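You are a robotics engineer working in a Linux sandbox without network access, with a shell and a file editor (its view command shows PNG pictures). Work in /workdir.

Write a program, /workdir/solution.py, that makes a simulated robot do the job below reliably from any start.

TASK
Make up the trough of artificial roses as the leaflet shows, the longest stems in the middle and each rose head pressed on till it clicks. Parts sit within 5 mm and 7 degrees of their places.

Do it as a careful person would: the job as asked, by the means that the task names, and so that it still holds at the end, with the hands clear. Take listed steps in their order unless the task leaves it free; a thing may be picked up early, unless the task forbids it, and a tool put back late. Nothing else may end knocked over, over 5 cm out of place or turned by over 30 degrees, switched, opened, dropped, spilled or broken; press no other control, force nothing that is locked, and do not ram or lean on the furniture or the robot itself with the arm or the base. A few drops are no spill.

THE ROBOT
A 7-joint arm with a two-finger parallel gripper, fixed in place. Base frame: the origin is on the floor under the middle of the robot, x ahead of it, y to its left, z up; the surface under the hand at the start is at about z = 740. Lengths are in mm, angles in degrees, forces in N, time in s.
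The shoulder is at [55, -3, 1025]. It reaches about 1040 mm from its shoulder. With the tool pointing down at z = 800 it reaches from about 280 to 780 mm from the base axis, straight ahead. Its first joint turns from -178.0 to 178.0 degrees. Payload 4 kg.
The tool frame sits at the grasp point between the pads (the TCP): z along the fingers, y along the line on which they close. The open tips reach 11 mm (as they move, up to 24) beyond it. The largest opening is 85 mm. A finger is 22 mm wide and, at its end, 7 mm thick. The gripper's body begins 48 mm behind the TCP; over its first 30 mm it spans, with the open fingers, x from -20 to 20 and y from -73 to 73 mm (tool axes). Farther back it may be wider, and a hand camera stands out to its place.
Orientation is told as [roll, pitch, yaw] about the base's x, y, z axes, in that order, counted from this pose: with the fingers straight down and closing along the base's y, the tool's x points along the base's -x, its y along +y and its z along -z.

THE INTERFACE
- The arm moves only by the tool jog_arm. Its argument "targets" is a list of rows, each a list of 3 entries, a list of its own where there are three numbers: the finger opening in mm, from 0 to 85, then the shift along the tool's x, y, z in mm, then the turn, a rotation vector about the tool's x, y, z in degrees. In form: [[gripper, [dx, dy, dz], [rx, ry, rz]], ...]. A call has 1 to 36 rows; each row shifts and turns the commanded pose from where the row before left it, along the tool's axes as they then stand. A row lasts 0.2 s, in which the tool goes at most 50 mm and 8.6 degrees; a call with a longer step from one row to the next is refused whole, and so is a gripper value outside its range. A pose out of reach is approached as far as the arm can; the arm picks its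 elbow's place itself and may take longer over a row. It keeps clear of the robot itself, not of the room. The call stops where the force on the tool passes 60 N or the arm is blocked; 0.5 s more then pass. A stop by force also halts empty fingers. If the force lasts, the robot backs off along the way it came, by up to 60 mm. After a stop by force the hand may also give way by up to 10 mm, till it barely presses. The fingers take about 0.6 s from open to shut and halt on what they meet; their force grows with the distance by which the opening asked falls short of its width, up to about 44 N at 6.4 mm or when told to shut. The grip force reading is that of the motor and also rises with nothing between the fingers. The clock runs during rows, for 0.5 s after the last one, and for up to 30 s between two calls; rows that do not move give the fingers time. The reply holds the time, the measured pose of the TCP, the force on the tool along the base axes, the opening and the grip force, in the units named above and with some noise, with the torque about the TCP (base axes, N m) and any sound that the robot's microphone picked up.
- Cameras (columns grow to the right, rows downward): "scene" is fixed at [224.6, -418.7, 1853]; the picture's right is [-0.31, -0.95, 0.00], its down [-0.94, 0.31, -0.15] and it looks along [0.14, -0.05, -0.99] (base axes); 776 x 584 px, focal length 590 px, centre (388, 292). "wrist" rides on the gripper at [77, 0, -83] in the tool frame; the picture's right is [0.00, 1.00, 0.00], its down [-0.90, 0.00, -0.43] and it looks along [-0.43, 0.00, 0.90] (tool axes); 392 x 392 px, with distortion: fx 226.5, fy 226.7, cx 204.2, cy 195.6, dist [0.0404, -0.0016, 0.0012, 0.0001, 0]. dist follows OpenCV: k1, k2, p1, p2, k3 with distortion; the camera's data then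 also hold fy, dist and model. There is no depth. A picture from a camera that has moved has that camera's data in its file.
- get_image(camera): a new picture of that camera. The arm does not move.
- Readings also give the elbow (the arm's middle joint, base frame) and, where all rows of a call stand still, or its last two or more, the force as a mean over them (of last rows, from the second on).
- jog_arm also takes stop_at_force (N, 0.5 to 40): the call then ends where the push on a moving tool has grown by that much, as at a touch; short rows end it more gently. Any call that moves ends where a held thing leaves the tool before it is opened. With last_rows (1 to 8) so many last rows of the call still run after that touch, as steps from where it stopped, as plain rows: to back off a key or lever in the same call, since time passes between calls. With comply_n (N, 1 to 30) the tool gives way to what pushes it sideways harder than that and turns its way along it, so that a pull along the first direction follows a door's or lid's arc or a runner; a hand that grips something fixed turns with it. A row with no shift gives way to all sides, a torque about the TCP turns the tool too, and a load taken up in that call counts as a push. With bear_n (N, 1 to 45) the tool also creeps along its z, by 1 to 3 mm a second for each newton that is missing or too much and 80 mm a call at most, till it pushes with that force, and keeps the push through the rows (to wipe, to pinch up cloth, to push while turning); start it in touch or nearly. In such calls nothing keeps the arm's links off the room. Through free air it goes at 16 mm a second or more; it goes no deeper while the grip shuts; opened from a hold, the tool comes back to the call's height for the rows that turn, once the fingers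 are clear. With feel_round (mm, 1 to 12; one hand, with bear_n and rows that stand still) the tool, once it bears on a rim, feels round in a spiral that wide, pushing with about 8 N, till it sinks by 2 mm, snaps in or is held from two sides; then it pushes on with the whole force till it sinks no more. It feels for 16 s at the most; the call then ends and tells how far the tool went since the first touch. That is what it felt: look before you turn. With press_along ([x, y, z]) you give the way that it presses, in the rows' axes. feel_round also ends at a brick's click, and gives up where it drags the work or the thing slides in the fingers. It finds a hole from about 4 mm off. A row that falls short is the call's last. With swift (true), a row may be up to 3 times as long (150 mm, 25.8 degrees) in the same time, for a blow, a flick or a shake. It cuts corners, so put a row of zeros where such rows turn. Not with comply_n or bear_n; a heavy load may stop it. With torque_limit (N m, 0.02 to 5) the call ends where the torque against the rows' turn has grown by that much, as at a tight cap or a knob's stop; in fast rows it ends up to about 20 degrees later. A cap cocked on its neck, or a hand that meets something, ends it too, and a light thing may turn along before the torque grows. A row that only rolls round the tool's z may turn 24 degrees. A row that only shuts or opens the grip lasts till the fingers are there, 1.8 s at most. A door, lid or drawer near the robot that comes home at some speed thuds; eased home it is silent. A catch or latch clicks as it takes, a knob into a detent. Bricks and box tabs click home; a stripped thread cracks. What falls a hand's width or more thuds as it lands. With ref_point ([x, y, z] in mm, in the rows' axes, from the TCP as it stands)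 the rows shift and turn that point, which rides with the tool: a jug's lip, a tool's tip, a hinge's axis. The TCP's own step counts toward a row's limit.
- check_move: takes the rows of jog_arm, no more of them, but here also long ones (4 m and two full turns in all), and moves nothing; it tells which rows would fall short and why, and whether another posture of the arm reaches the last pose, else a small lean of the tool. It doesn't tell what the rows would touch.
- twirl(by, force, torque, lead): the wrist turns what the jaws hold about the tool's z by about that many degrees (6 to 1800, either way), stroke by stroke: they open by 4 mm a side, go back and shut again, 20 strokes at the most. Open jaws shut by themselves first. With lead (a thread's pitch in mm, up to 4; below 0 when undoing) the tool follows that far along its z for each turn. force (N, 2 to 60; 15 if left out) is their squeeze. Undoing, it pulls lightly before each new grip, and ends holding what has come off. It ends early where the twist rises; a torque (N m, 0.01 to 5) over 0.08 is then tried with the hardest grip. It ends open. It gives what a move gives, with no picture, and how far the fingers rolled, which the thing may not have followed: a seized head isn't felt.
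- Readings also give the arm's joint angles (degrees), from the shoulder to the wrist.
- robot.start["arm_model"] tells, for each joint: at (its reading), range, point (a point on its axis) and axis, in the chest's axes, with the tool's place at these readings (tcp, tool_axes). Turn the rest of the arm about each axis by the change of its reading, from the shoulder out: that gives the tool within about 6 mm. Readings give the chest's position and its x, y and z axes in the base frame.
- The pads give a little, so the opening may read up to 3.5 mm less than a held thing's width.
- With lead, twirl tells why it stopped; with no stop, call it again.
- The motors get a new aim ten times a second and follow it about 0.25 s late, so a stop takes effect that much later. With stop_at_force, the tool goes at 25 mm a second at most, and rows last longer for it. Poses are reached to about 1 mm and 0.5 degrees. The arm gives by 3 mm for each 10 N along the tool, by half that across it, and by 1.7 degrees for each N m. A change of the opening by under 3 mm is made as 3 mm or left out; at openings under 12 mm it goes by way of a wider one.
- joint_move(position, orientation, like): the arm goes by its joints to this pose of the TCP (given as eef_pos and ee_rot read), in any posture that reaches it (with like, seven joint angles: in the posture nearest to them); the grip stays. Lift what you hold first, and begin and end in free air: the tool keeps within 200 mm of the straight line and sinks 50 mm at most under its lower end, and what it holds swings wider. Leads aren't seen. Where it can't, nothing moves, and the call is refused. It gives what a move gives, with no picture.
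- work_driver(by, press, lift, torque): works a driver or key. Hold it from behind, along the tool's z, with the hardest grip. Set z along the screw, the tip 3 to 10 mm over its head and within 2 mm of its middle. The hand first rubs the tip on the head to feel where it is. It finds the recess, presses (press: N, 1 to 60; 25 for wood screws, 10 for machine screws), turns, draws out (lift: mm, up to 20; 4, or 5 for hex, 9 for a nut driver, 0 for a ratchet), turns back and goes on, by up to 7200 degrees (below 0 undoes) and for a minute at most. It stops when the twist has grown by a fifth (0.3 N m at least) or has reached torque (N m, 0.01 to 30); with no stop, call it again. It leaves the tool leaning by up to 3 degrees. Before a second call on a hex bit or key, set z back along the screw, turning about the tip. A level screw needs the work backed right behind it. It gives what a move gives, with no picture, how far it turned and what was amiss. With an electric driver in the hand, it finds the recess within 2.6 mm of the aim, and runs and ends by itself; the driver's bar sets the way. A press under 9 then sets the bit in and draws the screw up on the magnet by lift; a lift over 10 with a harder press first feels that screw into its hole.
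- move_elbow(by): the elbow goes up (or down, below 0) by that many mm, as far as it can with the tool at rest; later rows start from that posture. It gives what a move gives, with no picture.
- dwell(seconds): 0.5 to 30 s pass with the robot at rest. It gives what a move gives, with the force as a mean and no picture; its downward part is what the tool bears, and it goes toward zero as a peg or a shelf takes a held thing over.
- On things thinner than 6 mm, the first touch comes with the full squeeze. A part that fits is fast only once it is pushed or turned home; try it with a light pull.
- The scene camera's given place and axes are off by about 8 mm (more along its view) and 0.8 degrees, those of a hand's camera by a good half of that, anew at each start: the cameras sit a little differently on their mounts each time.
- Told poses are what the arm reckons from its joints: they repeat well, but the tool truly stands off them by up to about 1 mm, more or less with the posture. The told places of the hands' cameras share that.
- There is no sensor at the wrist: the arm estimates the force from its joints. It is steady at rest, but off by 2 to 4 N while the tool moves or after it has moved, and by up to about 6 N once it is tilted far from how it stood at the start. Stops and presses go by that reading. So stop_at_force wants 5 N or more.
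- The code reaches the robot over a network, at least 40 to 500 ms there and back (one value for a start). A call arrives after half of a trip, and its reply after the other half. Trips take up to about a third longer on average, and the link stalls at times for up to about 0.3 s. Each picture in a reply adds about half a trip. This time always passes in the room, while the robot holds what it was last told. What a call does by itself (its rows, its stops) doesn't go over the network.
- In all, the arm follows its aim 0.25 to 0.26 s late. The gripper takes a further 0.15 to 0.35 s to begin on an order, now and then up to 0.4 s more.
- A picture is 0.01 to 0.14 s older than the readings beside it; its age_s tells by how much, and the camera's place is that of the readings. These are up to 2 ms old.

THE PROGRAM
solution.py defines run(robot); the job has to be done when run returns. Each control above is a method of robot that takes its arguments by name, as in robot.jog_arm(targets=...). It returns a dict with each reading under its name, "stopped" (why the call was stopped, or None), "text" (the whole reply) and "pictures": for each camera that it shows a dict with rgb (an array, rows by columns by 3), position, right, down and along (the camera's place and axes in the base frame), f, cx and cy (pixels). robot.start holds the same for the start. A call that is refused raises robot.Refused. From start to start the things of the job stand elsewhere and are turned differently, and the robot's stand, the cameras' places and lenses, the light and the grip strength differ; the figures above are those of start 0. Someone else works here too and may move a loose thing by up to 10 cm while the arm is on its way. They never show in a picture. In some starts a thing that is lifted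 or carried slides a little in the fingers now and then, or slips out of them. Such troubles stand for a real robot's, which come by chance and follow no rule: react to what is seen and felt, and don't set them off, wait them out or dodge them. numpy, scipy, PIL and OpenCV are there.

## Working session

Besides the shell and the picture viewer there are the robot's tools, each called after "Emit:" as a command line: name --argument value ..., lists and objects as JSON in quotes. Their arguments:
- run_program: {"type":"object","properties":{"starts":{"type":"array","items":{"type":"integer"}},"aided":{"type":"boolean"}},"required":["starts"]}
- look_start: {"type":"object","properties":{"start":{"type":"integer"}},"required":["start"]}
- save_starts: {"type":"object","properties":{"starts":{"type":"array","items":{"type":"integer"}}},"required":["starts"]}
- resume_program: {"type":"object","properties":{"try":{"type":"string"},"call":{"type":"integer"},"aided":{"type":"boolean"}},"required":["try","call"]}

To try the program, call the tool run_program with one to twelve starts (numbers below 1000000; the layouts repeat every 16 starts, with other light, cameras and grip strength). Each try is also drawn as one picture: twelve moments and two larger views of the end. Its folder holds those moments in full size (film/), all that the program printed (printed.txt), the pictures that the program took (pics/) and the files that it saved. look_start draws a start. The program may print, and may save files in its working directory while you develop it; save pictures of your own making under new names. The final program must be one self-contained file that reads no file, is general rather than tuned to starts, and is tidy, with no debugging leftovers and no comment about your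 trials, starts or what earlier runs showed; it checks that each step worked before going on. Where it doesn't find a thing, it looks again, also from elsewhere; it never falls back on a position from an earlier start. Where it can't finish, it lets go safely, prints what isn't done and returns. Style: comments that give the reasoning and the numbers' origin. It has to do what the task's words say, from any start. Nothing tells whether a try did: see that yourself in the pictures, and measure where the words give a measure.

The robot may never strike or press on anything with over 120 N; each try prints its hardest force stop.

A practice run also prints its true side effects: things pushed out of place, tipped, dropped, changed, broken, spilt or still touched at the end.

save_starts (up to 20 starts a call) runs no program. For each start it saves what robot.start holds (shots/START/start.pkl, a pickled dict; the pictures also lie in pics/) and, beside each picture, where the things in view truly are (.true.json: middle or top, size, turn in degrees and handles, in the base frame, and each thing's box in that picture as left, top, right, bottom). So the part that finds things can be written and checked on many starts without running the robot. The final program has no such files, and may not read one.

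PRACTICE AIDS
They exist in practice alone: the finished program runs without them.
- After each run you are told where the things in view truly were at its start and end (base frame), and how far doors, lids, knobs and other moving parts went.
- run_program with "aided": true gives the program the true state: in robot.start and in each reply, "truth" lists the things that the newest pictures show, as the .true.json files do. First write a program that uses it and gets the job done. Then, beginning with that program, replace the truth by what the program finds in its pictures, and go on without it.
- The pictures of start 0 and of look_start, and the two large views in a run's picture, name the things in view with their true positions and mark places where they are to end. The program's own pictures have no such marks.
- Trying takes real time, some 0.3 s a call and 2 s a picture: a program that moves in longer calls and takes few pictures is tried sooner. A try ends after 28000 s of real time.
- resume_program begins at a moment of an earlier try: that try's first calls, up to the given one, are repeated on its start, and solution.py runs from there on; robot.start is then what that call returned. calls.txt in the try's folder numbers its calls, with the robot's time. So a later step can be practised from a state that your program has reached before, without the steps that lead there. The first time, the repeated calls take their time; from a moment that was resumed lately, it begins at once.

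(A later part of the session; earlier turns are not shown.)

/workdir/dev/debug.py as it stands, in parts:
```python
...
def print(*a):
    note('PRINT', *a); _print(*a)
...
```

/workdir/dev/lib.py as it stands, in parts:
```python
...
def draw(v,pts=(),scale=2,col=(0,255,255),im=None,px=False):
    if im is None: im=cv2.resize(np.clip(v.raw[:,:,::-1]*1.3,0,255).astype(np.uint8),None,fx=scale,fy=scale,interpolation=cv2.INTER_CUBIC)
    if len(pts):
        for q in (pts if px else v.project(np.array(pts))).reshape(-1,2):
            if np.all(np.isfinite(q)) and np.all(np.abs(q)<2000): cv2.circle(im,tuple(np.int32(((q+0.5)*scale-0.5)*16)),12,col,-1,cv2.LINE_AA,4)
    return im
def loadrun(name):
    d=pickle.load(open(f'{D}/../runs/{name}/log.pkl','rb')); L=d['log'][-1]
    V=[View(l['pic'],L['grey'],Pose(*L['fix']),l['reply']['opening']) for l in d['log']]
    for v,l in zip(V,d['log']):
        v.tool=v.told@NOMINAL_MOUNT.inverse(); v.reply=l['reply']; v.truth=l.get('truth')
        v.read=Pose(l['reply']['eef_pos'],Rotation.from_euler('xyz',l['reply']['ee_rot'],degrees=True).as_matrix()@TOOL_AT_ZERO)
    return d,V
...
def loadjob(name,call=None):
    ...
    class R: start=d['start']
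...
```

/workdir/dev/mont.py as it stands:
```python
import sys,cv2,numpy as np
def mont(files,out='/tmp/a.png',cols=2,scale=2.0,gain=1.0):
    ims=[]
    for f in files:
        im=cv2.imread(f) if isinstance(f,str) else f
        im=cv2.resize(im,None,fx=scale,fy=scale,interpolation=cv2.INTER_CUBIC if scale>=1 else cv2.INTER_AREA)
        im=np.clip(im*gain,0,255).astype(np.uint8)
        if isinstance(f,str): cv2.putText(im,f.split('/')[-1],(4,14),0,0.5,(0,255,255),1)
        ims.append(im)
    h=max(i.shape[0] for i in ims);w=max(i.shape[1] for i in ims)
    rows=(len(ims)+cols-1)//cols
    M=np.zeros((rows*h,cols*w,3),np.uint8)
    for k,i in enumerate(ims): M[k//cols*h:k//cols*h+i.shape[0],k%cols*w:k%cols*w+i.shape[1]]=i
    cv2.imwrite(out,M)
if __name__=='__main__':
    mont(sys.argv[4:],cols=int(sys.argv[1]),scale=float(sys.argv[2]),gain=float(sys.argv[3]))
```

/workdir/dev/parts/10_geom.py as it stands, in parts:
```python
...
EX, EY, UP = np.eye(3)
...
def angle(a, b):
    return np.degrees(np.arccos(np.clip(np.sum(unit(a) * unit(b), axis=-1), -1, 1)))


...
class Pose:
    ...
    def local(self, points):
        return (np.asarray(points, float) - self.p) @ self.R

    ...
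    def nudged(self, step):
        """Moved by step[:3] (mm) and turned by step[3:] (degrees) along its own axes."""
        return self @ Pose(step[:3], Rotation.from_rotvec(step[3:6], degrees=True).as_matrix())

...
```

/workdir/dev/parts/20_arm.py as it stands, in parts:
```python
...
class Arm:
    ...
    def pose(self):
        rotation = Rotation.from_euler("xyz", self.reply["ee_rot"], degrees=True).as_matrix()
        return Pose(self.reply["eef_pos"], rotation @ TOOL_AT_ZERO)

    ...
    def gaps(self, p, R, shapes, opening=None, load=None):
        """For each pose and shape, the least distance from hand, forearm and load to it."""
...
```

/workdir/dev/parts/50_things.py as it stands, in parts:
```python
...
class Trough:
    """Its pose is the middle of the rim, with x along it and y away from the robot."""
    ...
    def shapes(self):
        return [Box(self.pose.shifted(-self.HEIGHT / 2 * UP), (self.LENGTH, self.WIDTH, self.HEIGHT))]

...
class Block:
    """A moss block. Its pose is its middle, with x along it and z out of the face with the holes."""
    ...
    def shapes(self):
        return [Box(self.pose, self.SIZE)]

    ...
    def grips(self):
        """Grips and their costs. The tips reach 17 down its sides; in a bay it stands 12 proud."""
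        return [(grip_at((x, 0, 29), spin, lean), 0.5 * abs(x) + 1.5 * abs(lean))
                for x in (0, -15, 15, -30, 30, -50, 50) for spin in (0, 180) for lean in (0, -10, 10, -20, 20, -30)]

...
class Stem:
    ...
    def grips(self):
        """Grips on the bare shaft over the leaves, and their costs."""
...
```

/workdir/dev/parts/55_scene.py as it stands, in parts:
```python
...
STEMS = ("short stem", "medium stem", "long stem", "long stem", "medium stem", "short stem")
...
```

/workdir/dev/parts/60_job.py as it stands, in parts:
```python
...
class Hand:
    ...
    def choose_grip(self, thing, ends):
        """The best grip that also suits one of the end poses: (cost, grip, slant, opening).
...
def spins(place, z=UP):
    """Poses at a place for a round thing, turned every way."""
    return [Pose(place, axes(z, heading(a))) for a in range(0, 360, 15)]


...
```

```bash
cd /workdir; cat dev/lib.py dev/ed.py dev/n.sh dev/build.sh; cat /tmp/tab.py; ls runs
```

```text
import glob,pickle,sys,os
D=os.path.dirname(os.path.abspath(__file__))
for f in sorted(glob.glob(D+'/parts/*.py')): exec(compile(open(f).read(),f,'exec'),globals())
sys.path.insert(0,D)
from mont import mont
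def load(s):
    d=pickle.load(open(f'{D}/../data/s{s}.pkl','rb'))
    grey=np.median([table_grey(L['pic']['rgb']) for L in d['log'][:7]],0)
    V=[View(L['pic'],grey,opening=L['reply']['opening']) for L in d['log']]
    for v,L in zip(V,d['log']):
        v.tool=Pose(L['reply']['eef_pos'],Rotation.from_euler('xyz',L['reply']['ee_rot'],degrees=True).as_matrix()@TOOL_AT_ZERO)
    return d,V,Pose(*d['K'])
def draw(v,pts=(),scale=2,col=(0,255,255),im=None,px=False):
    if im is None: im=cv2.resize(np.clip(v.raw[:,:,::-1]*1.3,0,255).astype(np.uint8),None,fx=scale,fy=scale,interpolation=cv2.INTER_CUBIC)
    if len(pts):
        for q in (pts if px else v.project(np.array(pts))).reshape(-1,2):
            if np.all(np.isfinite(q)) and np.all(np.abs(q)<2000): cv2.circle(im,tuple(np.int32(((q+0.5)*scale-0.5)*16)),12,col,-1,cv2.LINE_AA,4)
    return im
def loadrun(name):
    d=pickle.load(open(f'{D}/../runs/{name}/log.pkl','rb')); L=d['log'][-1]
    V=[View(l['pic'],L['grey'],Pose(*L['fix']),l['reply']['opening']) for l in d['log']]
    for v,l in zip(V,d['log']):
        v.tool=v.told@NOMINAL_MOUNT.inverse(); v.reply=l['reply']; v.truth=l.get('truth')
        v.read=Pose(l['reply']['eef_pos'],Rotation.from_euler('xyz',l['reply']['ee_rot'],degrees=True).as_matrix()@TOOL_AT_ZERO)
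    return d,V
def truths(d,word): return [t for t in d['start']['truth'] if word in t['name']]
def centre(th):
    if isinstance(th,Stem): return th.pose((0,0,th.length/2))
    if isinstance(th,Block): return th.pose.p
    return th.pose((0,0,22))
def compare(things,T):
    out=[]
    for th in things:
        t=min(T,key=lambda t:norm(centre(th)-t['centre']))
        out.append(f"{th.name[:4]}{'' if t['name']==th.name else '!!'+t['name']} d{norm(centre(th)-t['centre']):.1f} t{angle(th.pose.z,UP):.0f}/{t['tilt']:.0f} q{getattr(th,'q',0):.2f} s{np.round(getattr(th,'s',0),2 if isinstance(th,Block) else 0)}")
    return f'{len(things)}/{len(T)} '+' | '.join(out)
def thing_of(s):
    k,p,R,x=s; P=Pose(p,R)
    return Trough(P) if k=='Trough' else Block(P) if k=='Block' else Stem(P,x) if k=='Stem' else Head(P,x)
def topmap(K,sets,size=(700,500),scale=1):
    im=np.zeros((size[1]*2*scale//1,size[0]*2*scale//1,3),np.uint8)
    for pts,col in sets:
        for q in K.local(pts): cv2.circle(im,(int((q[0]+size[0])*scale),int((size[1]-q[1])*scale)),1,col,-1)
    return im
def show_edges(v,th,reach=3,scale=2,im=None):
    im=draw(v,scale=scale,im=im)
    for e in th.edges(v,reach):
        if len(e.points): draw(v,th.pose(e.points),scale,(0,255,255),im); draw(v,e.pixels,scale,(255,0,255),im,px=True)
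    return im
def loadjob(name,call=None):
    d,V=loadrun(name); S=d['saves'][call if call is not None else max(d['saves'])]
    class R: start=d['start']
    job=Job(R); sc=job.scene
    job.eye.fix,job.eye.grey=Pose(*S['fix']),S['grey']; job.arm.mount=NOMINAL_MOUNT@job.eye.fix
    sc.table,sc.trough,sc.loose,sc.known=S['table'],thing_of(S['trough'][0]),[thing_of(x) for x in S['loose']],True
    sc.blocks,sc.stems,sc.heads=[{k:thing_of(v) for k,v in q.items()} for q in S['placed']]
    sc.clutter,sc.berth=[Cloud(S['clutter'],4)],[Cloud(S['berth'],20)]
    sc.fixed=[Slab(sc.table)]+[Box(Pose(p,R),2*h) for p,R,h in S['fixed']]
    return d,V,job
def sub(p,*pairs):
    p='/workdir/dev/'+p; s=open(p).read()
    for a,b in pairs:
        if isinstance(a,tuple):
            i=s.index(a[0]); j=s.index(a[1],i) if a[1] else len(s); s=s[:i]+b+s[j:]
        else:
            assert s.count(a)==1,(p,a,s.count(a)); s=s.replace(a,b)
    open(p,'w').write(s)
#!/bin/bash
# notes, condensed
for d in "$@"; do echo "## $d"; sed -e "s/stopped in row \([0-9]*\): the force on the tool changed.*tool got/TOUCH r\1/" -e 's/; the commanded pose is now the measured one//' -e 's/array//' -e 's/  */ /g' -e 's/rose //g' /workdir/runs/$d/notes.txt | grep -v '^ [a-z].* err\['; done
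#!/bin/bash
cd /workdir; cat dev/parts/*.py > solution.py
[ "$1" = final ] || cat dev/debug.py >> solution.py
python3 -m py_compile solution.py && wc -l solution.py
import json,pickle,numpy as np,sys
for i in map(int,sys.argv[1:]):
    th=json.load(open(f'shots/{i}/pics/000_scene.true.json'))['things']
    th2=json.load(open(f'shots/{i}/pics/000_wrist.true.json'))['things']
    th+= [t for t in th2 if not any(t['centre']==u['centre'] for u in th)]
    d=pickle.load(open(f'shots/{i}/start.pkl','rb'))
    hs=[t for t in th if 'head' in t['name']]
    yaw=hs[0]['yaw']
    a=np.radians(yaw); z0=hs[0]['foot_top_z'][0]-25
    R=np.array([[np.cos(a),np.sin(a)],[-np.sin(a),np.cos(a)]])
    c=np.mean([t['centre'][:2] for t in hs],0)-R.T@[257.5,-106.5]
    print('---',i,'trough',c.round(),yaw,z0,'eef',d['eef_pos'],'robot',(R@(-c)).round(),'cam',d['pictures']['scene']['position'].round(), len(th),len(hs))
    for t in th:
        if 'trough' in t['name'] or 'board' in t['name']: continue
        if 'head' in t['name'] and t['tilt']<3: continue
        if 'stem' in t['name'] and t['tilt']<10: continue
        p=R@(np.array(t['centre'][:2])-c)
        print('   %-12s'%t['name'],p.round(),t['centre'][2]-z0,'yaw',(t['yaw']-yaw+180)%360-180,'tilt',t['tilt'])
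002_start13
004_start0
005_start0
006_start1
007_start12
007_start4
008_start10
008_start13
008_start21
008_start27
008_start7
008_start8
009_start8
010_start11
010_start12
010_start13
010_start14
010_start3
010_start4
010_start5
010_start9
011_start14
012_start0
013_start0
013_start4
013_start8
014_start1
014_start8
015_start0
015_start1
015_start13
015_start3
015_start4
015_start8
```

View /workdir/start0/pics/000_scene.png

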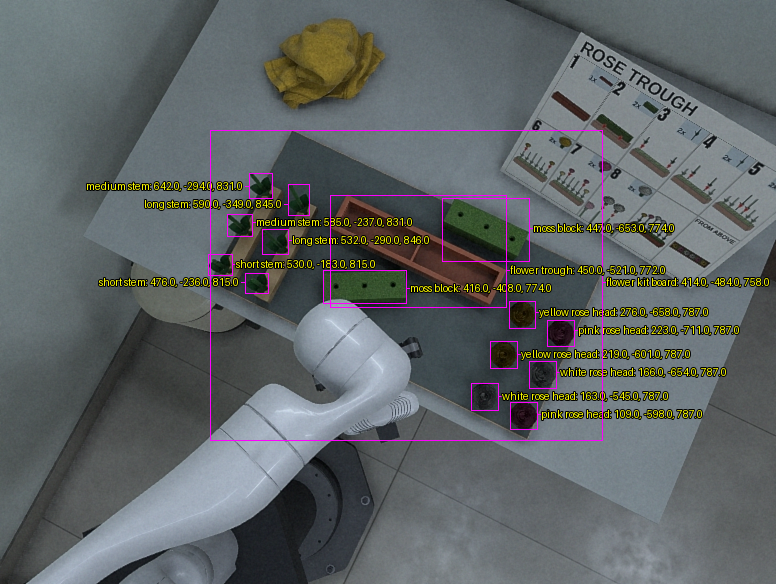

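```bash
cd /workdir; python3 /tmp/tab.py 0 1 2 3 4 5 6 7 8 9 10 11 12 13 14 15; cp /tmp/tab.py dev/tab.py
```

```text
--- 0 trough [ 450. -521.] -135.0 740.0 eef [269.1, -379.7, 1019.8] robot [ -50. -687.] cam [ 225. -419. 1853.] 16 6
   moss block   [ -56. -104.] 34.0 yaw 28.0 tilt 0
   moss block   [95. 91.] 34.0 yaw 0.0 tilt 0
--- 1 trough [ 450. -379.] -135.0 740.0 eef [301.7, -346.6, 1048.5] robot [  50. -587.] cam [ 236. -169. 1844.] 16 6
   moss block   [-95.  91.] 34.0 yaw 0.0 tilt 0
   moss block   [95. 91.] 34.0 yaw 0.0 tilt 0
--- 2 trough [ 521. -379.] -135.0 740.0 eef [287.1, -344.8, 1083.7] robot [ 100. -636.] cam [ 167. -302. 1830.] 16 6
   moss block   [ -83. -151.] 34.0 yaw 159.0 tilt 0
   moss block   [-23. 207.] 25.0 yaw 16.0 tilt 0
--- 3 trough [ 485. -485.] -135.0 740.0 eef [500.5, -210.8, 1049.5] robot [  -0. -686.] cam [ 113. -496. 1837.] 16 6
   moss block   [ -46. -144.] 34.0 yaw 116.0 tilt 0
   moss block   [95. 91.] 34.0 yaw 0.0 tilt 0
   short stem   [-381. -189.] 16.0 yaw -137.0 tilt 81
   short stem   [-164. -156.] 25.0 yaw -37.0 tilt 81
--- 4 trough [ 485. -415.] -135.0 740.0 eef [108.2, -447.0, 1041.5] robot [  50. -636.] cam [ 282. -120. 1816.] 14 6
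   moss block   [  40. -126.] 34.0 yaw 91.0 tilt 0
   moss block   [-46. 173.] 30.0 yaw -124.0 tilt 4
   long stem    [-293.   83.] 18.0 yaw 19.0 tilt 101
   medium stem  [-295.   19.] 27.0 yaw 121.0 tilt 90
   short stem   [-196. -188.] 24.0 yaw 157.0 tilt 78
--- 5 trough [ 379. -521.] -135.0 740.0 eef [90.1, -426.3, 1029.4] robot [-100. -636.] cam [-155. -324. 2199.] 16 6
   moss block   [  -8. -140.] 34.0 yaw -11.0 tilt 0
   moss block   [95. 92.] 34.0 yaw 0.0 tilt 0
   short stem   [-394. -158.] 11.0 yaw 93.0 tilt 81
   medium stem  [-336. -243.] 18.0 yaw -65.0 tilt 88
   medium stem  [-283.   21.] 27.0 yaw 18.0 tilt 81
   short stem   [-166. -176.] 25.0 yaw 31.0 tilt 81
--- 6 trough [ 415. -485.] -135.0 740.0 eef [305.2, -343.8, 1058.1] robot [ -50. -636.] cam [ 183.  -67. 2132.] 16 6
   moss block   [-95.  91.] 34.0 yaw 0.0 tilt 0
   moss block   [95. 91.] 34.0 yaw 0.0 tilt 0
   medium stem  [-291.  110.] 20.0 yaw 21.0 tilt 105
--- 7 trough [ 379. -450.] -135.0 740.0 eef [139.3, -438.5, 1074.8] robot [ -50. -586.] cam [-501. -431. 1424.] 16 6
   moss block   [  50. -142.] 34.0 yaw 21.0 tilt 0
   moss block   [95. 92.] 34.0 yaw 0.0 tilt 0
--- 8 trough [ 450. -450.] -135.0 740.0 eef [542.4, -33.9, 1005.7] robot [  -0. -636.] cam [ 123. -330. 1842.] 15 6
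   moss block   [ -46. -104.] 34.0 yaw -15.0 tilt 0
   moss block   [95. 91.] 34.0 yaw 0.0 tilt 0
   long stem    [-267.  110.] 24.0 yaw -156.0 tilt 101
   medium stem  [-324.   20.] 27.0 yaw 115.0 tilt 74
--- 9 trough [ 379. -521.] -135.0 740.0 eef [453.7, -291.5, 1003.5] robot [-100. -636.] cam [ -50. -578. 1803.] 16 6
   moss block   [ 82. -84.] 34.0 yaw -8.0 tilt 0
   moss block   [-27. 146.] 32.0 yaw 127.0 tilt 5
   short stem   [-351. -187.] 16.0 yaw -180.0 tilt 81
--- 10 trough [ 536. -100.] -90.0 740.0 eef [513.5, -127.4, 1004.0] robot [-100. -536.] cam [ 241. -294. 1850.] 16 6
   moss block   [ -95. -104.] 34.0 yaw -6.0 tilt 0
   moss block   [95. 92.] 34.0 yaw 0.0 tilt 0
   long stem    [-269.   97.] 24.0 yaw -159.0 tilt 101
--- 11 trough [ 379. -379.] -135.0 740.0 eef [455.6, -61.1, 1071.4] robot [  -0. -536.] cam [ -74.  -36. 2137.] 16 6
   moss block   [-118. -131.] 34.0 yaw 73.0 tilt 0
   moss block   [-76. 149.] 30.0 yaw 8.0 tilt 14
--- 12 trough [ 379. -450.] -135.0 740.0 eef [138.8, -438.2, 1005.5] robot [ -50. -586.] cam [ 361. -101. 1835.] 16 6
   moss block   [-122.  142.] 30.0 yaw 4.0 tilt 15
   moss block   [95. 92.] 34.0 yaw 0.0 tilt 0
   long stem    [-336.   68.] 18.0 yaw 44.0 tilt 101
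   long stem    [-271.  -31.] 43.0 yaw -122.0 tilt 90
   medium stem  [-380.  -16.] 14.0 yaw 50.0 tilt 81
   short stem   [-165. -165.] 25.0 yaw -152.0 tilt 81
--- 13 trough [ 450. -379.] -135.0 740.0 eef [214.2, -407.0, 1071.6] robot [  50. -587.] cam [ 429.  464. 1409.] 16 6
   moss block   [ -40. -156.] 34.0 yaw -171.0 tilt 0
   moss block   [  3. 218.] 25.0 yaw -19.0 tilt 0
   long stem    [-298.   84.] 24.0 yaw -121.0 tilt 101
   medium stem  [-325.   16.] 27.0 yaw -5.0 tilt 81
--- 14 trough [ 450. -450.] -135.0 740.0 eef [272.8, -369.9, 1017.2] robot [   0. -637.] cam [ 210. -297. 1844.] 16 6
   moss block   [ -17. -144.] 34.0 yaw -72.0 tilt 0
   moss block   [-80. 167.] 30.0 yaw -52.0 tilt 4
   long stem    [-185.  -61.] 19.0 yaw -4.0 tilt 96
--- 15 trough [ 485. -415.] -135.0 740.0 eef [242.1, -391.4, 1035.2] robot [  50. -636.] cam [ 171. -352. 1852.] 16 6
   moss block   [  11. -145.] 34.0 yaw 143.0 tilt 0
   moss block   [-46. 144.] 32.0 yaw 95.0 tilt 5
```

```bash
cd /workdir; dev/n.sh 015_start1 | cut -c1-200 | head -120
```

```text
## 015_start1
[44|p16] survey table 739.7 missing [] 
[44|p16] ===== seat_block 0 clock 51.9
[44|p16] grip moss block 32 (([ 0., 0., 29.]), 0) (0, 60) 0.3s
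[44|p16] grip moss block 28 (([ 0., 0., 29.]), 0) (0, 72) 0.2s
[50|p18] measure 1 [17, 18] moss block err[-0.7 0. -0.1] t0.3/0 q0.77 moved 2.5
[50|p18] grip moss block 20 (([ 0., 0., 29.]), 0) (0, 72) 0.2s
[54|p19] measure 2 [17, 18, 19, 19, 19] moss block err[-0.5 0.4 -0. ] t0.2/0 q0.92 moved 0.4
[61|p21] gauge 3 moss block err[-1.1 0.5 -0.8] t0.2/1 q0.75 tip moved [0.4 0. 8.1] [-0. 0. 0.2]
[63|p22] gauge 4 moss block err[-0.8 0.5 -0.6] t0.3/1 q0.97 tip moved [-0.1 -0.2 0.2] [ 0.1 -0.3 -0.3]
[63|p22] measure 5 [21, 22] trough err[-0.7 0.1 0.2] t0.0/0 q0.97 moved 1.0
[68|p22] lower left 0.2 force [3.9 0.9 4.2]
[73|p23] measure 6 [23] trough err[-0.5 -0.1 0.3] t0.0/0 q0.87 moved 0.3
[73|p23] confirm [23] moss block err[-1.5 0. 0.3] t0.0/0 0.5454545454545454
[73|p23] ===== seat_block 1 clock 95.4
[73|p23] grip moss block 32 (([ 0., 0., 29.]), 0) (0, 60) 0.2s
[77|p25] measure 7 [24, 25] moss block err[ 0. 0. -0.2] t1.2/0 q0.65 moved 3.4
[77|p25] grip moss block 20 (([ 0., 0., 29.]), 0) (0, 72) 0.2s
[80|p26] measure 8 [24, 25, 26, 26, 26] moss block err[ 0. 0.2 -0. ] t0.5/0 q0.81 moved 0.3
[87|p28] gauge 9 moss block err[-0.8 1.2 -0.8] t0.4/0 q0.90 tip moved [0.5 0.2 0.5] [ 0. -0.3 0.1]
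[89|p29] gauge 10 moss block err[-0.4 0.9 -1.1] t0.2/1 q0.79 tip moved [-0.1 -0.4 -0. ] [ 0.1 -0.3 -0.1]
[89|p29] measure 11 [28, 29] trough err[-0.3 0.7 0.3] t0.0/0 q0.80 moved 0.8
[94|p29] lower left 0.0 force [ 0.6 -0.7 3. ]
[99|p30] measure 12 [30] trough err[0.1 0.4 0.4] t0.0/0 q0.80 moved 0.5
[99|p30] confirm [30] moss block err[1.1 1.3 0.4] t0.0/0 0.618421052631579
[99|p30] ===== plant_stem 0 clock 130.0
[99|p30] grip short stem 0 (([ 0., 0., 111.]), 15) (0, 34) 0.0s
[99|p30] grip short stem 0 (([ 0., 0., 111.]), 15) (0, 34) 0.0s
[104|p32] measure 13 [31, 32] short stem err[-3.9 3.1 -0. ] t0.3/0 q0.82 moved 0.2
[104|p32] grip short stem 0 (([ 0., 0., 111.]), 15) (0, 34) 0.0s
[108|p33] measure 14 [31, 32, 33, 33, 33] short stem err[-4.5 2.7 0.3] t1.1/0 q0.81 moved 0.8
[116|p35] gauge 15 short stem err[-6.2 -1.1 2.9] t1.1/1 q0.69 tip moved [ 0.4 0.2 -3. ] [-0.1 1.4 0. ]
[119|p36] gauge 16 short stem err[-5.7 -1.7 -0.8] t1.2/2 q0.96 tip moved [-1. 0. 3.9] [-0. -1.3 0. ]
[119|p36] measure 17 [35, 36] trough err[-0.6 -0.1 0.3] t0.0/0 q0.90 moved 0.8
[125|p36] lower left -0.6 force [3.9 1.4 5.4]
[134|p38] measure 18 [37, 38] short stem err[-4.9 -0.6 0.9] t1.0/0 q1.00 moved 1.4
[134|p38] ===== plant_stem 5 clock 178.6
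[134|p38] grip short stem 0 (([ 0., 0., 111.]), 15) (0, 34) 0.0s
[141|p40] measure 19 [39, 40] short stem err[-3.9 2. 0.3] t0.5/0 q0.88 moved 0.5
[141|p40] grip short stem 0 (([ 0., 0., 111.]), 15) (0, 34) 0.0s
[147|p41] measure 20 [39, 40, 41, 41, 41] short stem err[-4. 3.3 0.5] t0.9/0 q0.78 moved 0.9
[156|p43] gauge 21 short stem err[ 0.2 -3.7 1.7] t0.8/1 q0.76 tip moved [-0.5 0.4 -1.7] [-0.1 0.7 0. ]
[159|p44] gauge 22 short stem err[-0.3 -4. -0.5] t0.7/1 q0.65 tip moved [-0.7 -0. 3. ] [ 0. -1. -0.]
[159|p44] measure 23 [43, 44] trough err[-0.2 0.1 0.2] t0.0/0 q0.96 moved 0.4
[164|p44] lower left -0.4 force [ 1. -2.4 4.1]
[175|p46] measure 24 [45, 46] short stem err[ 1.5 -2.7 0.8] t0.5/0 q0.77 moved 1.3
[175|p46] ===== plant_stem 1 clock 240.5
[175|p46] grip medium stem 0 (([ 0., 0., 141.]), 15) (0, 34) 0.0s
[175|p46] grip medium stem 0 (([ 0., 0., 141.]), 15) (0, 34) 0.0s
[187|p48] measure 25 [47, 48] medium stem err[-3.5 2.7 -0.7] t1.8/2 q0.89 moved 0.7
[187|p48] grip medium stem 0 (([ 0., 0., 141.]), 15) (0, 34) 0.0s
[191|p49] measure 26 [47, 48, 49, 49, 49] medium stem err[-3.5 2.9 -0.4] t2.4/2 q0.87 moved 0.6
[198|p51] gauge 27 medium stem err[-6. -0.4 -0. ] t0.7/1 q1.00 tip moved [ 0.3 0. -0.8] [ 0. 0.7 -0. ]
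[200|p52] gauge 28 medium stem err[-7. -0.2 -0. ] t0.2/1 q0.82 tip moved [ 0. -0.1 0.5] [ 0. 0.3 -0. ]
[200|p52] measure 29 [51, 52] trough err[-0. 0.1 0.1] t0.0/0 q0.98 moved 0.2
[205|p52] lower left 0.9 force [ 0.8 -1. 5. ]
[212|p54] measure 30 [53, 54] medium stem err[-4.5 -0.2 0.7] t0.7/0 q0.94 moved 0.2
[212|p54] ===== plant_stem 4 clock 298.4
[212|p54] grip medium stem 0 (([ 0., 0., 141.]), 15) (0, 34) 0.0s
[217|p56] measure 31 [55, 56] medium stem err[-3.3 3.1 -0.6] t2.2/2 q0.89 moved 0.7
[217|p56] grip medium stem 0 (([ 0., 0., 141.]), 15) (0, 34) 0.0s
[223|p57] measure 32 [55, 56, 57, 57, 57] medium stem err[-3.2 3.1 -0.3] t2.2/2 q0.86 moved 0.5
[231|p59] gauge 33 medium stem err[-3. -4.9 0.3] t2.7/0 q0.91 tip moved [-7.9 0.2 1.8] [-0.1 -2.6 0. ]
[233|p60] gauge 34 medium stem err[ 0.3 -3.7 0.6] t3.2/2 q0.96 tip moved [ 7.4 0. -2.5] [ 0. 3.3 -0. ]
[233|p60] measure 35 [59, 60] trough err[-0.2 0.1 0.1] t0.0/0 q1.00 moved 0.2
[238|p60] lower left 0.6 force [ 1. -0.8 5.2]
[245|p62] measure 36 [61, 62] medium stem err[ 0.9 -2.8 0.6] t0.8/1 q0.86 moved 1.4
[245|p62] ===== plant_stem 2 clock 354.8
[245|p62] grip long stem 0 (([ 0., 0., 171.]), 15) (0, 34) 0.0s
[245|p62] grip long stem 0 (([ 0., 0., 171.]), 15) (0, 34) 0.0s
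[251|p64] measure 37 [63, 64] long stem err[-3.6 2.4 0.4] t0.1/0 q0.97 moved 0.4
[251|p64] grip long stem 0 (([ 0., 0., 171.]), 15) (0, 34) 0.0s
[255|p65] measure 38 [63, 64, 65, 65, 65] long stem err[-3.8 2.3 0.5] t0.4/0 q0.87 moved 0.4
[262|p67] gauge 39 long stem err[-0.3 3.9 0.6] t1.0/0 q1.00 tip moved [ 0.3 -0.2 -0.7] [ 0. 0.8 -0. ]
[264|p68] gauge 40 long stem err[-1. 4. -0.4] t0.3/1 q1.00 tip moved [-0.4 -0.1 0.8] [ 0. 0.2 -0. ]
[264|p68] measure 41 [67, 68] trough err[-0.3 0.2 0.1] t0.0/0 q0.99 moved 0.2
[269|p68] lower left -0.5 force [ 1.5 -0.8 3.2]
[277|p70] measure 42 [69, 70] long stem err[ 0.1 4.2 -0.4] t2.0/2 q0.92 moved 0.9
[277|p70] ===== plant_stem 3 clock 404.9
[277|p70] grip long stem 0 (([ 0., 0., 171.]), 15) (0, 34) 0.0s
[282|p72] measure 43 [71, 72] long stem err[-3.2 2.1 0.2] t0.1/0 q0.94 moved 0.1
[282|p72] grip long stem 0 (([ 0., 0., 171.]), 15) (0, 34) 0.0s
[285|p73] measure 44 [71, 72, 73, 73, 73] long stem err[-3.3 2. 0.5] t0.7/0 q0.93 moved 0.9
[293|p75] gauge 45 long stem err[ 0.2 3.1 -0.4] t0.3/1 q1.00 tip moved [-0.9 0. -0.1] [-0. 0.4 0. ]
[296|p76] gauge 46 long stem err[-0.9 2.9 -0.1] t0.4/1 q0.94 tip moved [ 0. -0.2 0.7] [ 0.1 0.4 -0. ]
[296|p76] measure 47 [75, 76] trough err[-0.2 0.2 0. ] t0.0/0 q0.97 moved 0.1
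[302|p76] lower left 0.8 force [ 0.3 -0.3 3.1]
[310|p78] measure 48 [77, 78] long stem err[ 1.1 3.1 -0.5] t1.9/2 q0.96 moved 1.0
[310|p78] ===== press_head 0 clock 449.2
[310|p78] grip yellow head 0 (([-1., -2., 37.]), 25) (0, 62) 0.1s
[310|p78] grip yellow head 0 (([-2., -1., 37.]), 25) (0, 62) 0.0s
[318|p80] measure 49 [79, 80] yellow head err[-1.1 0. -0.3] t0.0/0 q1.00 moved 3.7
[318|p80] grip yellow head 0 (([ 2., 0., 37.]), 25) (0, 62) 0.1s
[323|p81] measure 50 [79, 80, 81, 81, 81] yellow head err[-0.9 -0.4 -0.3] t0.0/0 q0.96 moved 0.4
[332|p83] gauge 51 yellow head err[-0.7 -0.7 -0.5] t0.3/0 q0.22 tip moved [-0.7 0.2 0.3] [-0.1 -0.3 0. ]
[334|p84] gauge 52 yellow head err[-0.1 -0.9 -0.7] t0.9/1 q0.12 tip moved [ 1. 0.5 -0.6] [-0.3 0.6 0.1]
[334|p84] measure 53 [83, 84] short stem err[-6.5 1.3 0.6] t3.0/0 q0.78 moved 3.1
[339|p84] jog_arm TOUCH r7 [ 2. -0. 4.] [542.6, -292.1, 925.1] 42.4 []
[339|p84] lower left 5.6 force [ 1.7 -0.3 3.9]
[340|p84] jog_arm None [ 1. -4. 25.] [544.5, -292.5, 922.8] 42.4 ['heard: snap']
[343|p84] ===== press_head 5 clock 505.5
[343|p84] grip yellow head 0 (([ 2., 1., 37.]), 25) (0, 62) 0.0s
[352|p86] measure 54 [85, 86] yellow head err[-0.3 0.5 -0.3] t0.0/0 q0.98 moved 5.6
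[352|p86] grip yellow head 0 (([ 2., 1., 37.]), 25) (0, 62) 0.0s
[360|p87] measure 55 [85, 86, 87, 87, 87] yellow head err[-0.3 0.4 -0.3] t0.0/0 q0.99 moved 0.2
[367|p89] gauge 56 yellow head err[-1.1 -1.4 -0.1] t0.8/0 q0.22 tip moved [-1.1 -0. 0.5] [ 0. -0.5 -0. ]
[369|p90] gauge 57 yellow head err[-1.2 -0.7 -0.9] t0.4/0 q0.18 tip moved [ 0.5 -0.3 -0.3] [ 0.2 0.3 -0.1]
[369|p90] measure 58 [89, 90] short stem err[ 2.1 -3.2 0.7] t1.8/0 q0.83 moved 3.7
[374|p90] jog_arm TOUCH r7 [ 1. -2. 5.] [358.9, -470.6, 925.9] 42.4 []
[374|p90] lower left 6.2 force [ 0.7 -2. 5.4]
[375|p90] jog_arm None [-1. 0. 23.] [360.2, -471.5, 923.7] 42.4 ['heard: snap']
[378|p90] ===== press_head 1 clock 562.4
[378|p90] grip pink head 0 (([ 2., 1., 37.]), 25) (0, 62) 0.0s
[378|p90] grip pink head 0 (([ 2., 0., 37.]), 25) (0, 62) 0.0s
[388|p92] measure 59 [91, 92] pink head err[-0.8 -0.1 -0.3] t0.0/0 q0.86 moved 1.2
[388|p92] grip pink head 0 (([ 2., 1., 37.]), 25) (0, 62) 0.0s
[392|p93] measure 60 [91, 92, 93, 93, 93] pink head err[-0.9 -0.2 -0.3] t0.0/0 q0.92 moved 0.0
[400|p95] gauge 61 pink head err[-1.1 -0.5 -0.1] t0.4/1 q0.22 tip moved [-0.5 0.2 0.2] [-0.1 -0.3 0. ]
[402|p96] gauge 62 pink head err[-1.2 -0.1 -0.7] t0.3/0 q0.00 tip moved [-0. -0. 0.] [-0. -0. -0.]
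[402|p96] measure 63 [95, 96] medium stem err[-5.3 -0.3 0.6] t0.6/0 q0.84 moved 0.3
```

```bash
cd /workdir; cat > /tmp/g.py <<'EOF'
import sys; sys.path.insert(0,'dev')
from lib import *
for name in sys.argv[1:]:
    d,V,job=loadjob(name); sc,hand,arm=job.scene,job.hand,job.arm
    K=sc.trough.pose
    # put blocks in the trough
    sc.loose=[t for t in sc.loose if not isinstance(t,Block)]
    sc.blocks={b:Block(K.nudged((Trough.BAYS[b],0,-13,0,0,0))) for b in (0,1)}
    print('##',name,'shoulder uv',K.local(arm.shoulder).round())
    for th in sc.loose:
        if isinstance(th,Stem) and th.pose.z[2]<0.9:
            hole=STEMS.index(th.name)
            print(th.name,'foot',K.local(th.pose.p).round(),'top',K.local(th.top).round(),'best',hand.choose_grip(th,spins(sc.hole(hole)))[0])
            G=th.grips(); tools=[th.pose@g for g,c in G]
            p=np.array([t.p for t in tools]);R=np.array([t.R for t in tools])
            ease=arm.ease(p,R); shapes=sc.shapes(th)
            g=arm.gaps(p,R,shapes,22); cl=g.min(1)
            print('   ease>0',(ease>0).sum(),'of',len(G),'max',ease.max().round(),'clear>1.5',(cl>1.5).sum(),'max',cl.max().round(1),'both',((ease>0)&(cl>1.5)).sum())
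            for k in np.argsort(-np.minimum(ease,cl))[:3]:
                s=shapes[g[k].argmin()]
                print('     ',G[k][0].p.round(),'lean',round(angle(G[k][0].z,-UP)),'tilt',round(angle(R[k][:,2],-UP)),'ease',ease[k].round(),'cl',cl[k].round(1),type(s).__name__,g[k].argmin())
EOF
python3 /tmp/g.py 015_start3 015_start4 015_start8 015_start13
```

```text
## 015_start3 shoulder uv [ -45. -644.  229.]
short stem foot [-128. -106.  -42.] top [-202. -205.  -22.] best inf
   ease>0 72 of 120 max 45.0 clear>1.5 0 max 0.4 both 0
      [ -7. -17. 103.] lean 70 tilt 11 ease 9.0 cl -0.4 Box 3
      [ -8.  -7. 113.] lean 32 tilt 54 ease 7.0 cl -0.8 Box 3
      [ -6.  -5. 109.] lean 32 tilt 54 ease 6.0 cl -1.2 Box 3
short stem foot [-340. -232.  -51.] top [-424. -142.  -33.] best inf
   ease>0 11 of 120 max 8.0 clear>1.5 0 max -4.8 both 0
      [ -6.  17. 114.] lean 70 tilt 29 ease -0.0 cl -4.9 Cloud 4
      [ -3.  10. 111.] lean 70 tilt 29 ease 0.0 cl -4.9 Cloud 4
      [-18.   5. 114.] lean 70 tilt 29 ease 6.0 cl -5.1 Cloud 4
## 015_start4 shoulder uv [   7. -594.  230.]
long stem foot [-240.   10.  -16.] top [-342.  160.  -52.] best inf
   ease>0 0 of 420 max -85.0 clear>1.5 0 max 1.0 both 0
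      [ -7.  -8. 105.] lean 70 tilt 42 ease -85.0 cl -6.5 Box 1
      [-10. -11. 106.] lean 70 tilt 42 ease -86.0 cl -6.9 Box 1
      [-12. -14. 108.] lean 70 tilt 42 ease -87.0 cl -3.9 Box 1
medium stem foot [-360.  -21.  -30.] top [-227.   59.  -30.] best 79.42356576561623
   ease>0 97 of 240 max 33.0 clear>1.5 6 max 2.6 both 3
      [ 15.   6. 147.] lean 58 tilt 34 ease 24.0 cl 2.6 Box 1
      [ 17.   7. 144.] lean 70 tilt 24 ease 32.0 cl 2.3 Rod 7
      [ 14.   2. 142.] lean 70 tilt 20 ease 4.0 cl 2.0 Rod 7
short stem foot [-214. -246.  -47.] top [-175. -130.  -19.] best 104.31715461561394
   ease>0 72 of 120 max 34.0 clear>1.5 5 max 4.9 both 2
      [-18.   0. 114.] lean 70 tilt 28 ease 5.0 cl 4.9 Box 2
      [-15.   0. 112.] lean 70 tilt 28 ease 5.0 cl 3.1 Box 2
      [-18.   0. 103.] lean 70 tilt 28 ease 7.0 cl 1.4 Box 2
## 015_start8 shoulder uv [ -44. -593.  230.]
long stem foot [-229.   28.  -15.] top [-305.  192.  -53.] best inf
   ease>0 0 of 420 max -89.0 clear>1.5 0 max -1.4 both 0
      [ -8.  -7. 105.] lean 70 tilt 42 ease -89.0 cl -6.6 Box 1
      [-11.  -9. 106.] lean 70 tilt 42 ease -90.0 cl -5.9 Box 1
      [ -6.  -9. 105.] lean 70 tilt 35 ease -91.0 cl -7.5 Box 1
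medium stem foot [-386.  -18.  -52.] top [-258.   58.   -9.] best 11.368060528292723
   ease>0 127 of 240 max 33.0 clear>1.5 220 max 22.1 both 119
      [  5. -18. 133.] lean 70 tilt 14 ease 25.0 cl 20.3 Box 1
      [  1. -18. 122.] lean 70 tilt 4 ease 20.0 cl 21.2 Box 1
      [  0. -15. 131.] lean 70 tilt 4 ease 19.0 cl 20.2 Box 1
## 015_start13 shoulder uv [   7. -546.  230.]
long stem foot [-218.   38.  -14.] top [-375.  129.  -51.] best inf
   ease>0 0 of 420 max -31.0 clear>1.5 0 max 0.3 both 0
      [  8.  -7. 105.] lean 70 tilt 42 ease -31.0 cl -8.0 Rod 6
      [ 10. -10. 106.] lean 70 tilt 42 ease -32.0 cl -6.0 Rod 6
      [ 13. -13. 108.] lean 70 tilt 42 ease -32.0 cl -5.0 Rod 6
medium stem foot [-319.   92.  -43.] top [-332.  -61.  -20.] best 76.26703771473149
   ease>0 156 of 240 max 44.0 clear>1.5 11 max 3.1 both 11
      [-16.   9. 144.] lean 70 tilt 18 ease 38.0 cl 3.1 Box 3
      [-18.   5. 144.] lean 70 tilt 29 ease 32.0 cl 2.8 Box 3
      [-13.  13. 144.] lean 70 tilt 11 ease 19.0 cl 2.7 Box 3
```

```bash
cd /workdir; cat dev/mont.py; cat > /tmp/m.py <<'EOF'
import sys; sys.path.insert(0,'dev')
from lib import *
ims=[]
for name in ['015_start3','015_start4','015_start8']:
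    d,V=loadrun(name)
    for k in (10,11,12,13):
        ims.append(draw(V[k],scale=1.25))
mont(ims,4)
EOF
python3 /tmp/m.py
```

```text
import sys,cv2,numpy as np
def mont(files,out='/tmp/a.png',cols=2,scale=2.0,gain=1.0):
    ims=[]
    for f in files:
        im=cv2.imread(f) if isinstance(f,str) else f
        im=cv2.resize(im,None,fx=scale,fy=scale,interpolation=cv2.INTER_CUBIC if scale>=1 else cv2.INTER_AREA)
        im=np.clip(im*gain,0,255).astype(np.uint8)
        if isinstance(f,str): cv2.putText(im,f.split('/')[-1],(4,14),0,0.5,(0,255,255),1)
        ims.append(im)
    h=max(i.shape[0] for i in ims);w=max(i.shape[1] for i in ims)
    rows=(len(ims)+cols-1)//cols
    M=np.zeros((rows*h,cols*w,3),np.uint8)
    for k,i in enumerate(ims): M[k//cols*h:k//cols*h+i.shape[0],k%cols*w:k%cols*w+i.shape[1]]=i
    cv2.imwrite(out,M)
if __name__=='__main__':
    mont(sys.argv[4:],cols=int(sys.argv[1]),scale=float(sys.argv[2]),gain=float(sys.argv[3]))Traceback (most recent call last):
  File "/tmp/m.py", line 8, in <module>
    mont(ims,4)
    ~~~~^^^^^^^
  File "/workdir/dev/mont.py", line 14, in mont
    cv2.imwrite(out,M)
    ~~~~~~~~~~~^^^^^^^
cv2.error: OpenCV(4.12.0) :-1: error: (-5:Bad argument) in function 'imwrite'
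> Overload resolution failed:
>  - Expected 'filename' to be a str or path-like object
>  - Expected 'filename' to be a str or path-like object
```

View /tmp/a.png

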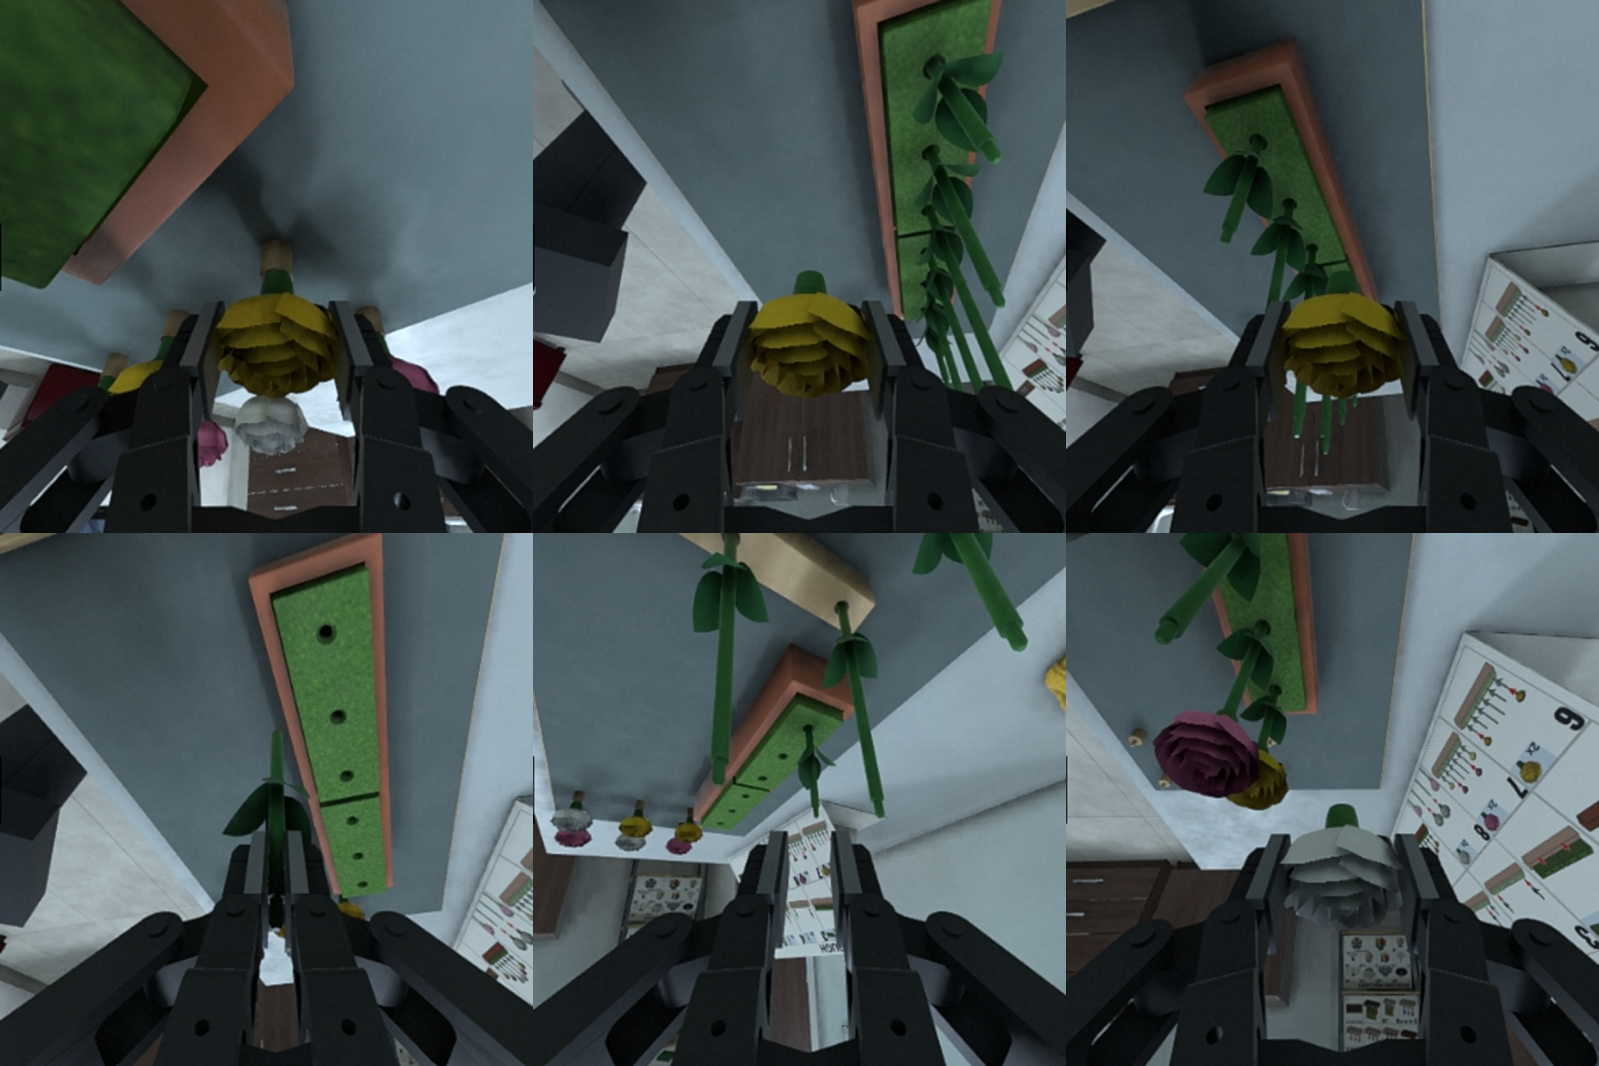

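```bash
cd /workdir; sed -i 's/mont(ims,4)/mont(ims,cols=4,scale=1)/; s/scale=1.25/scale=1.0/' /tmp/m.py; python3 /tmp/m.py
```

```text
(no output)
```

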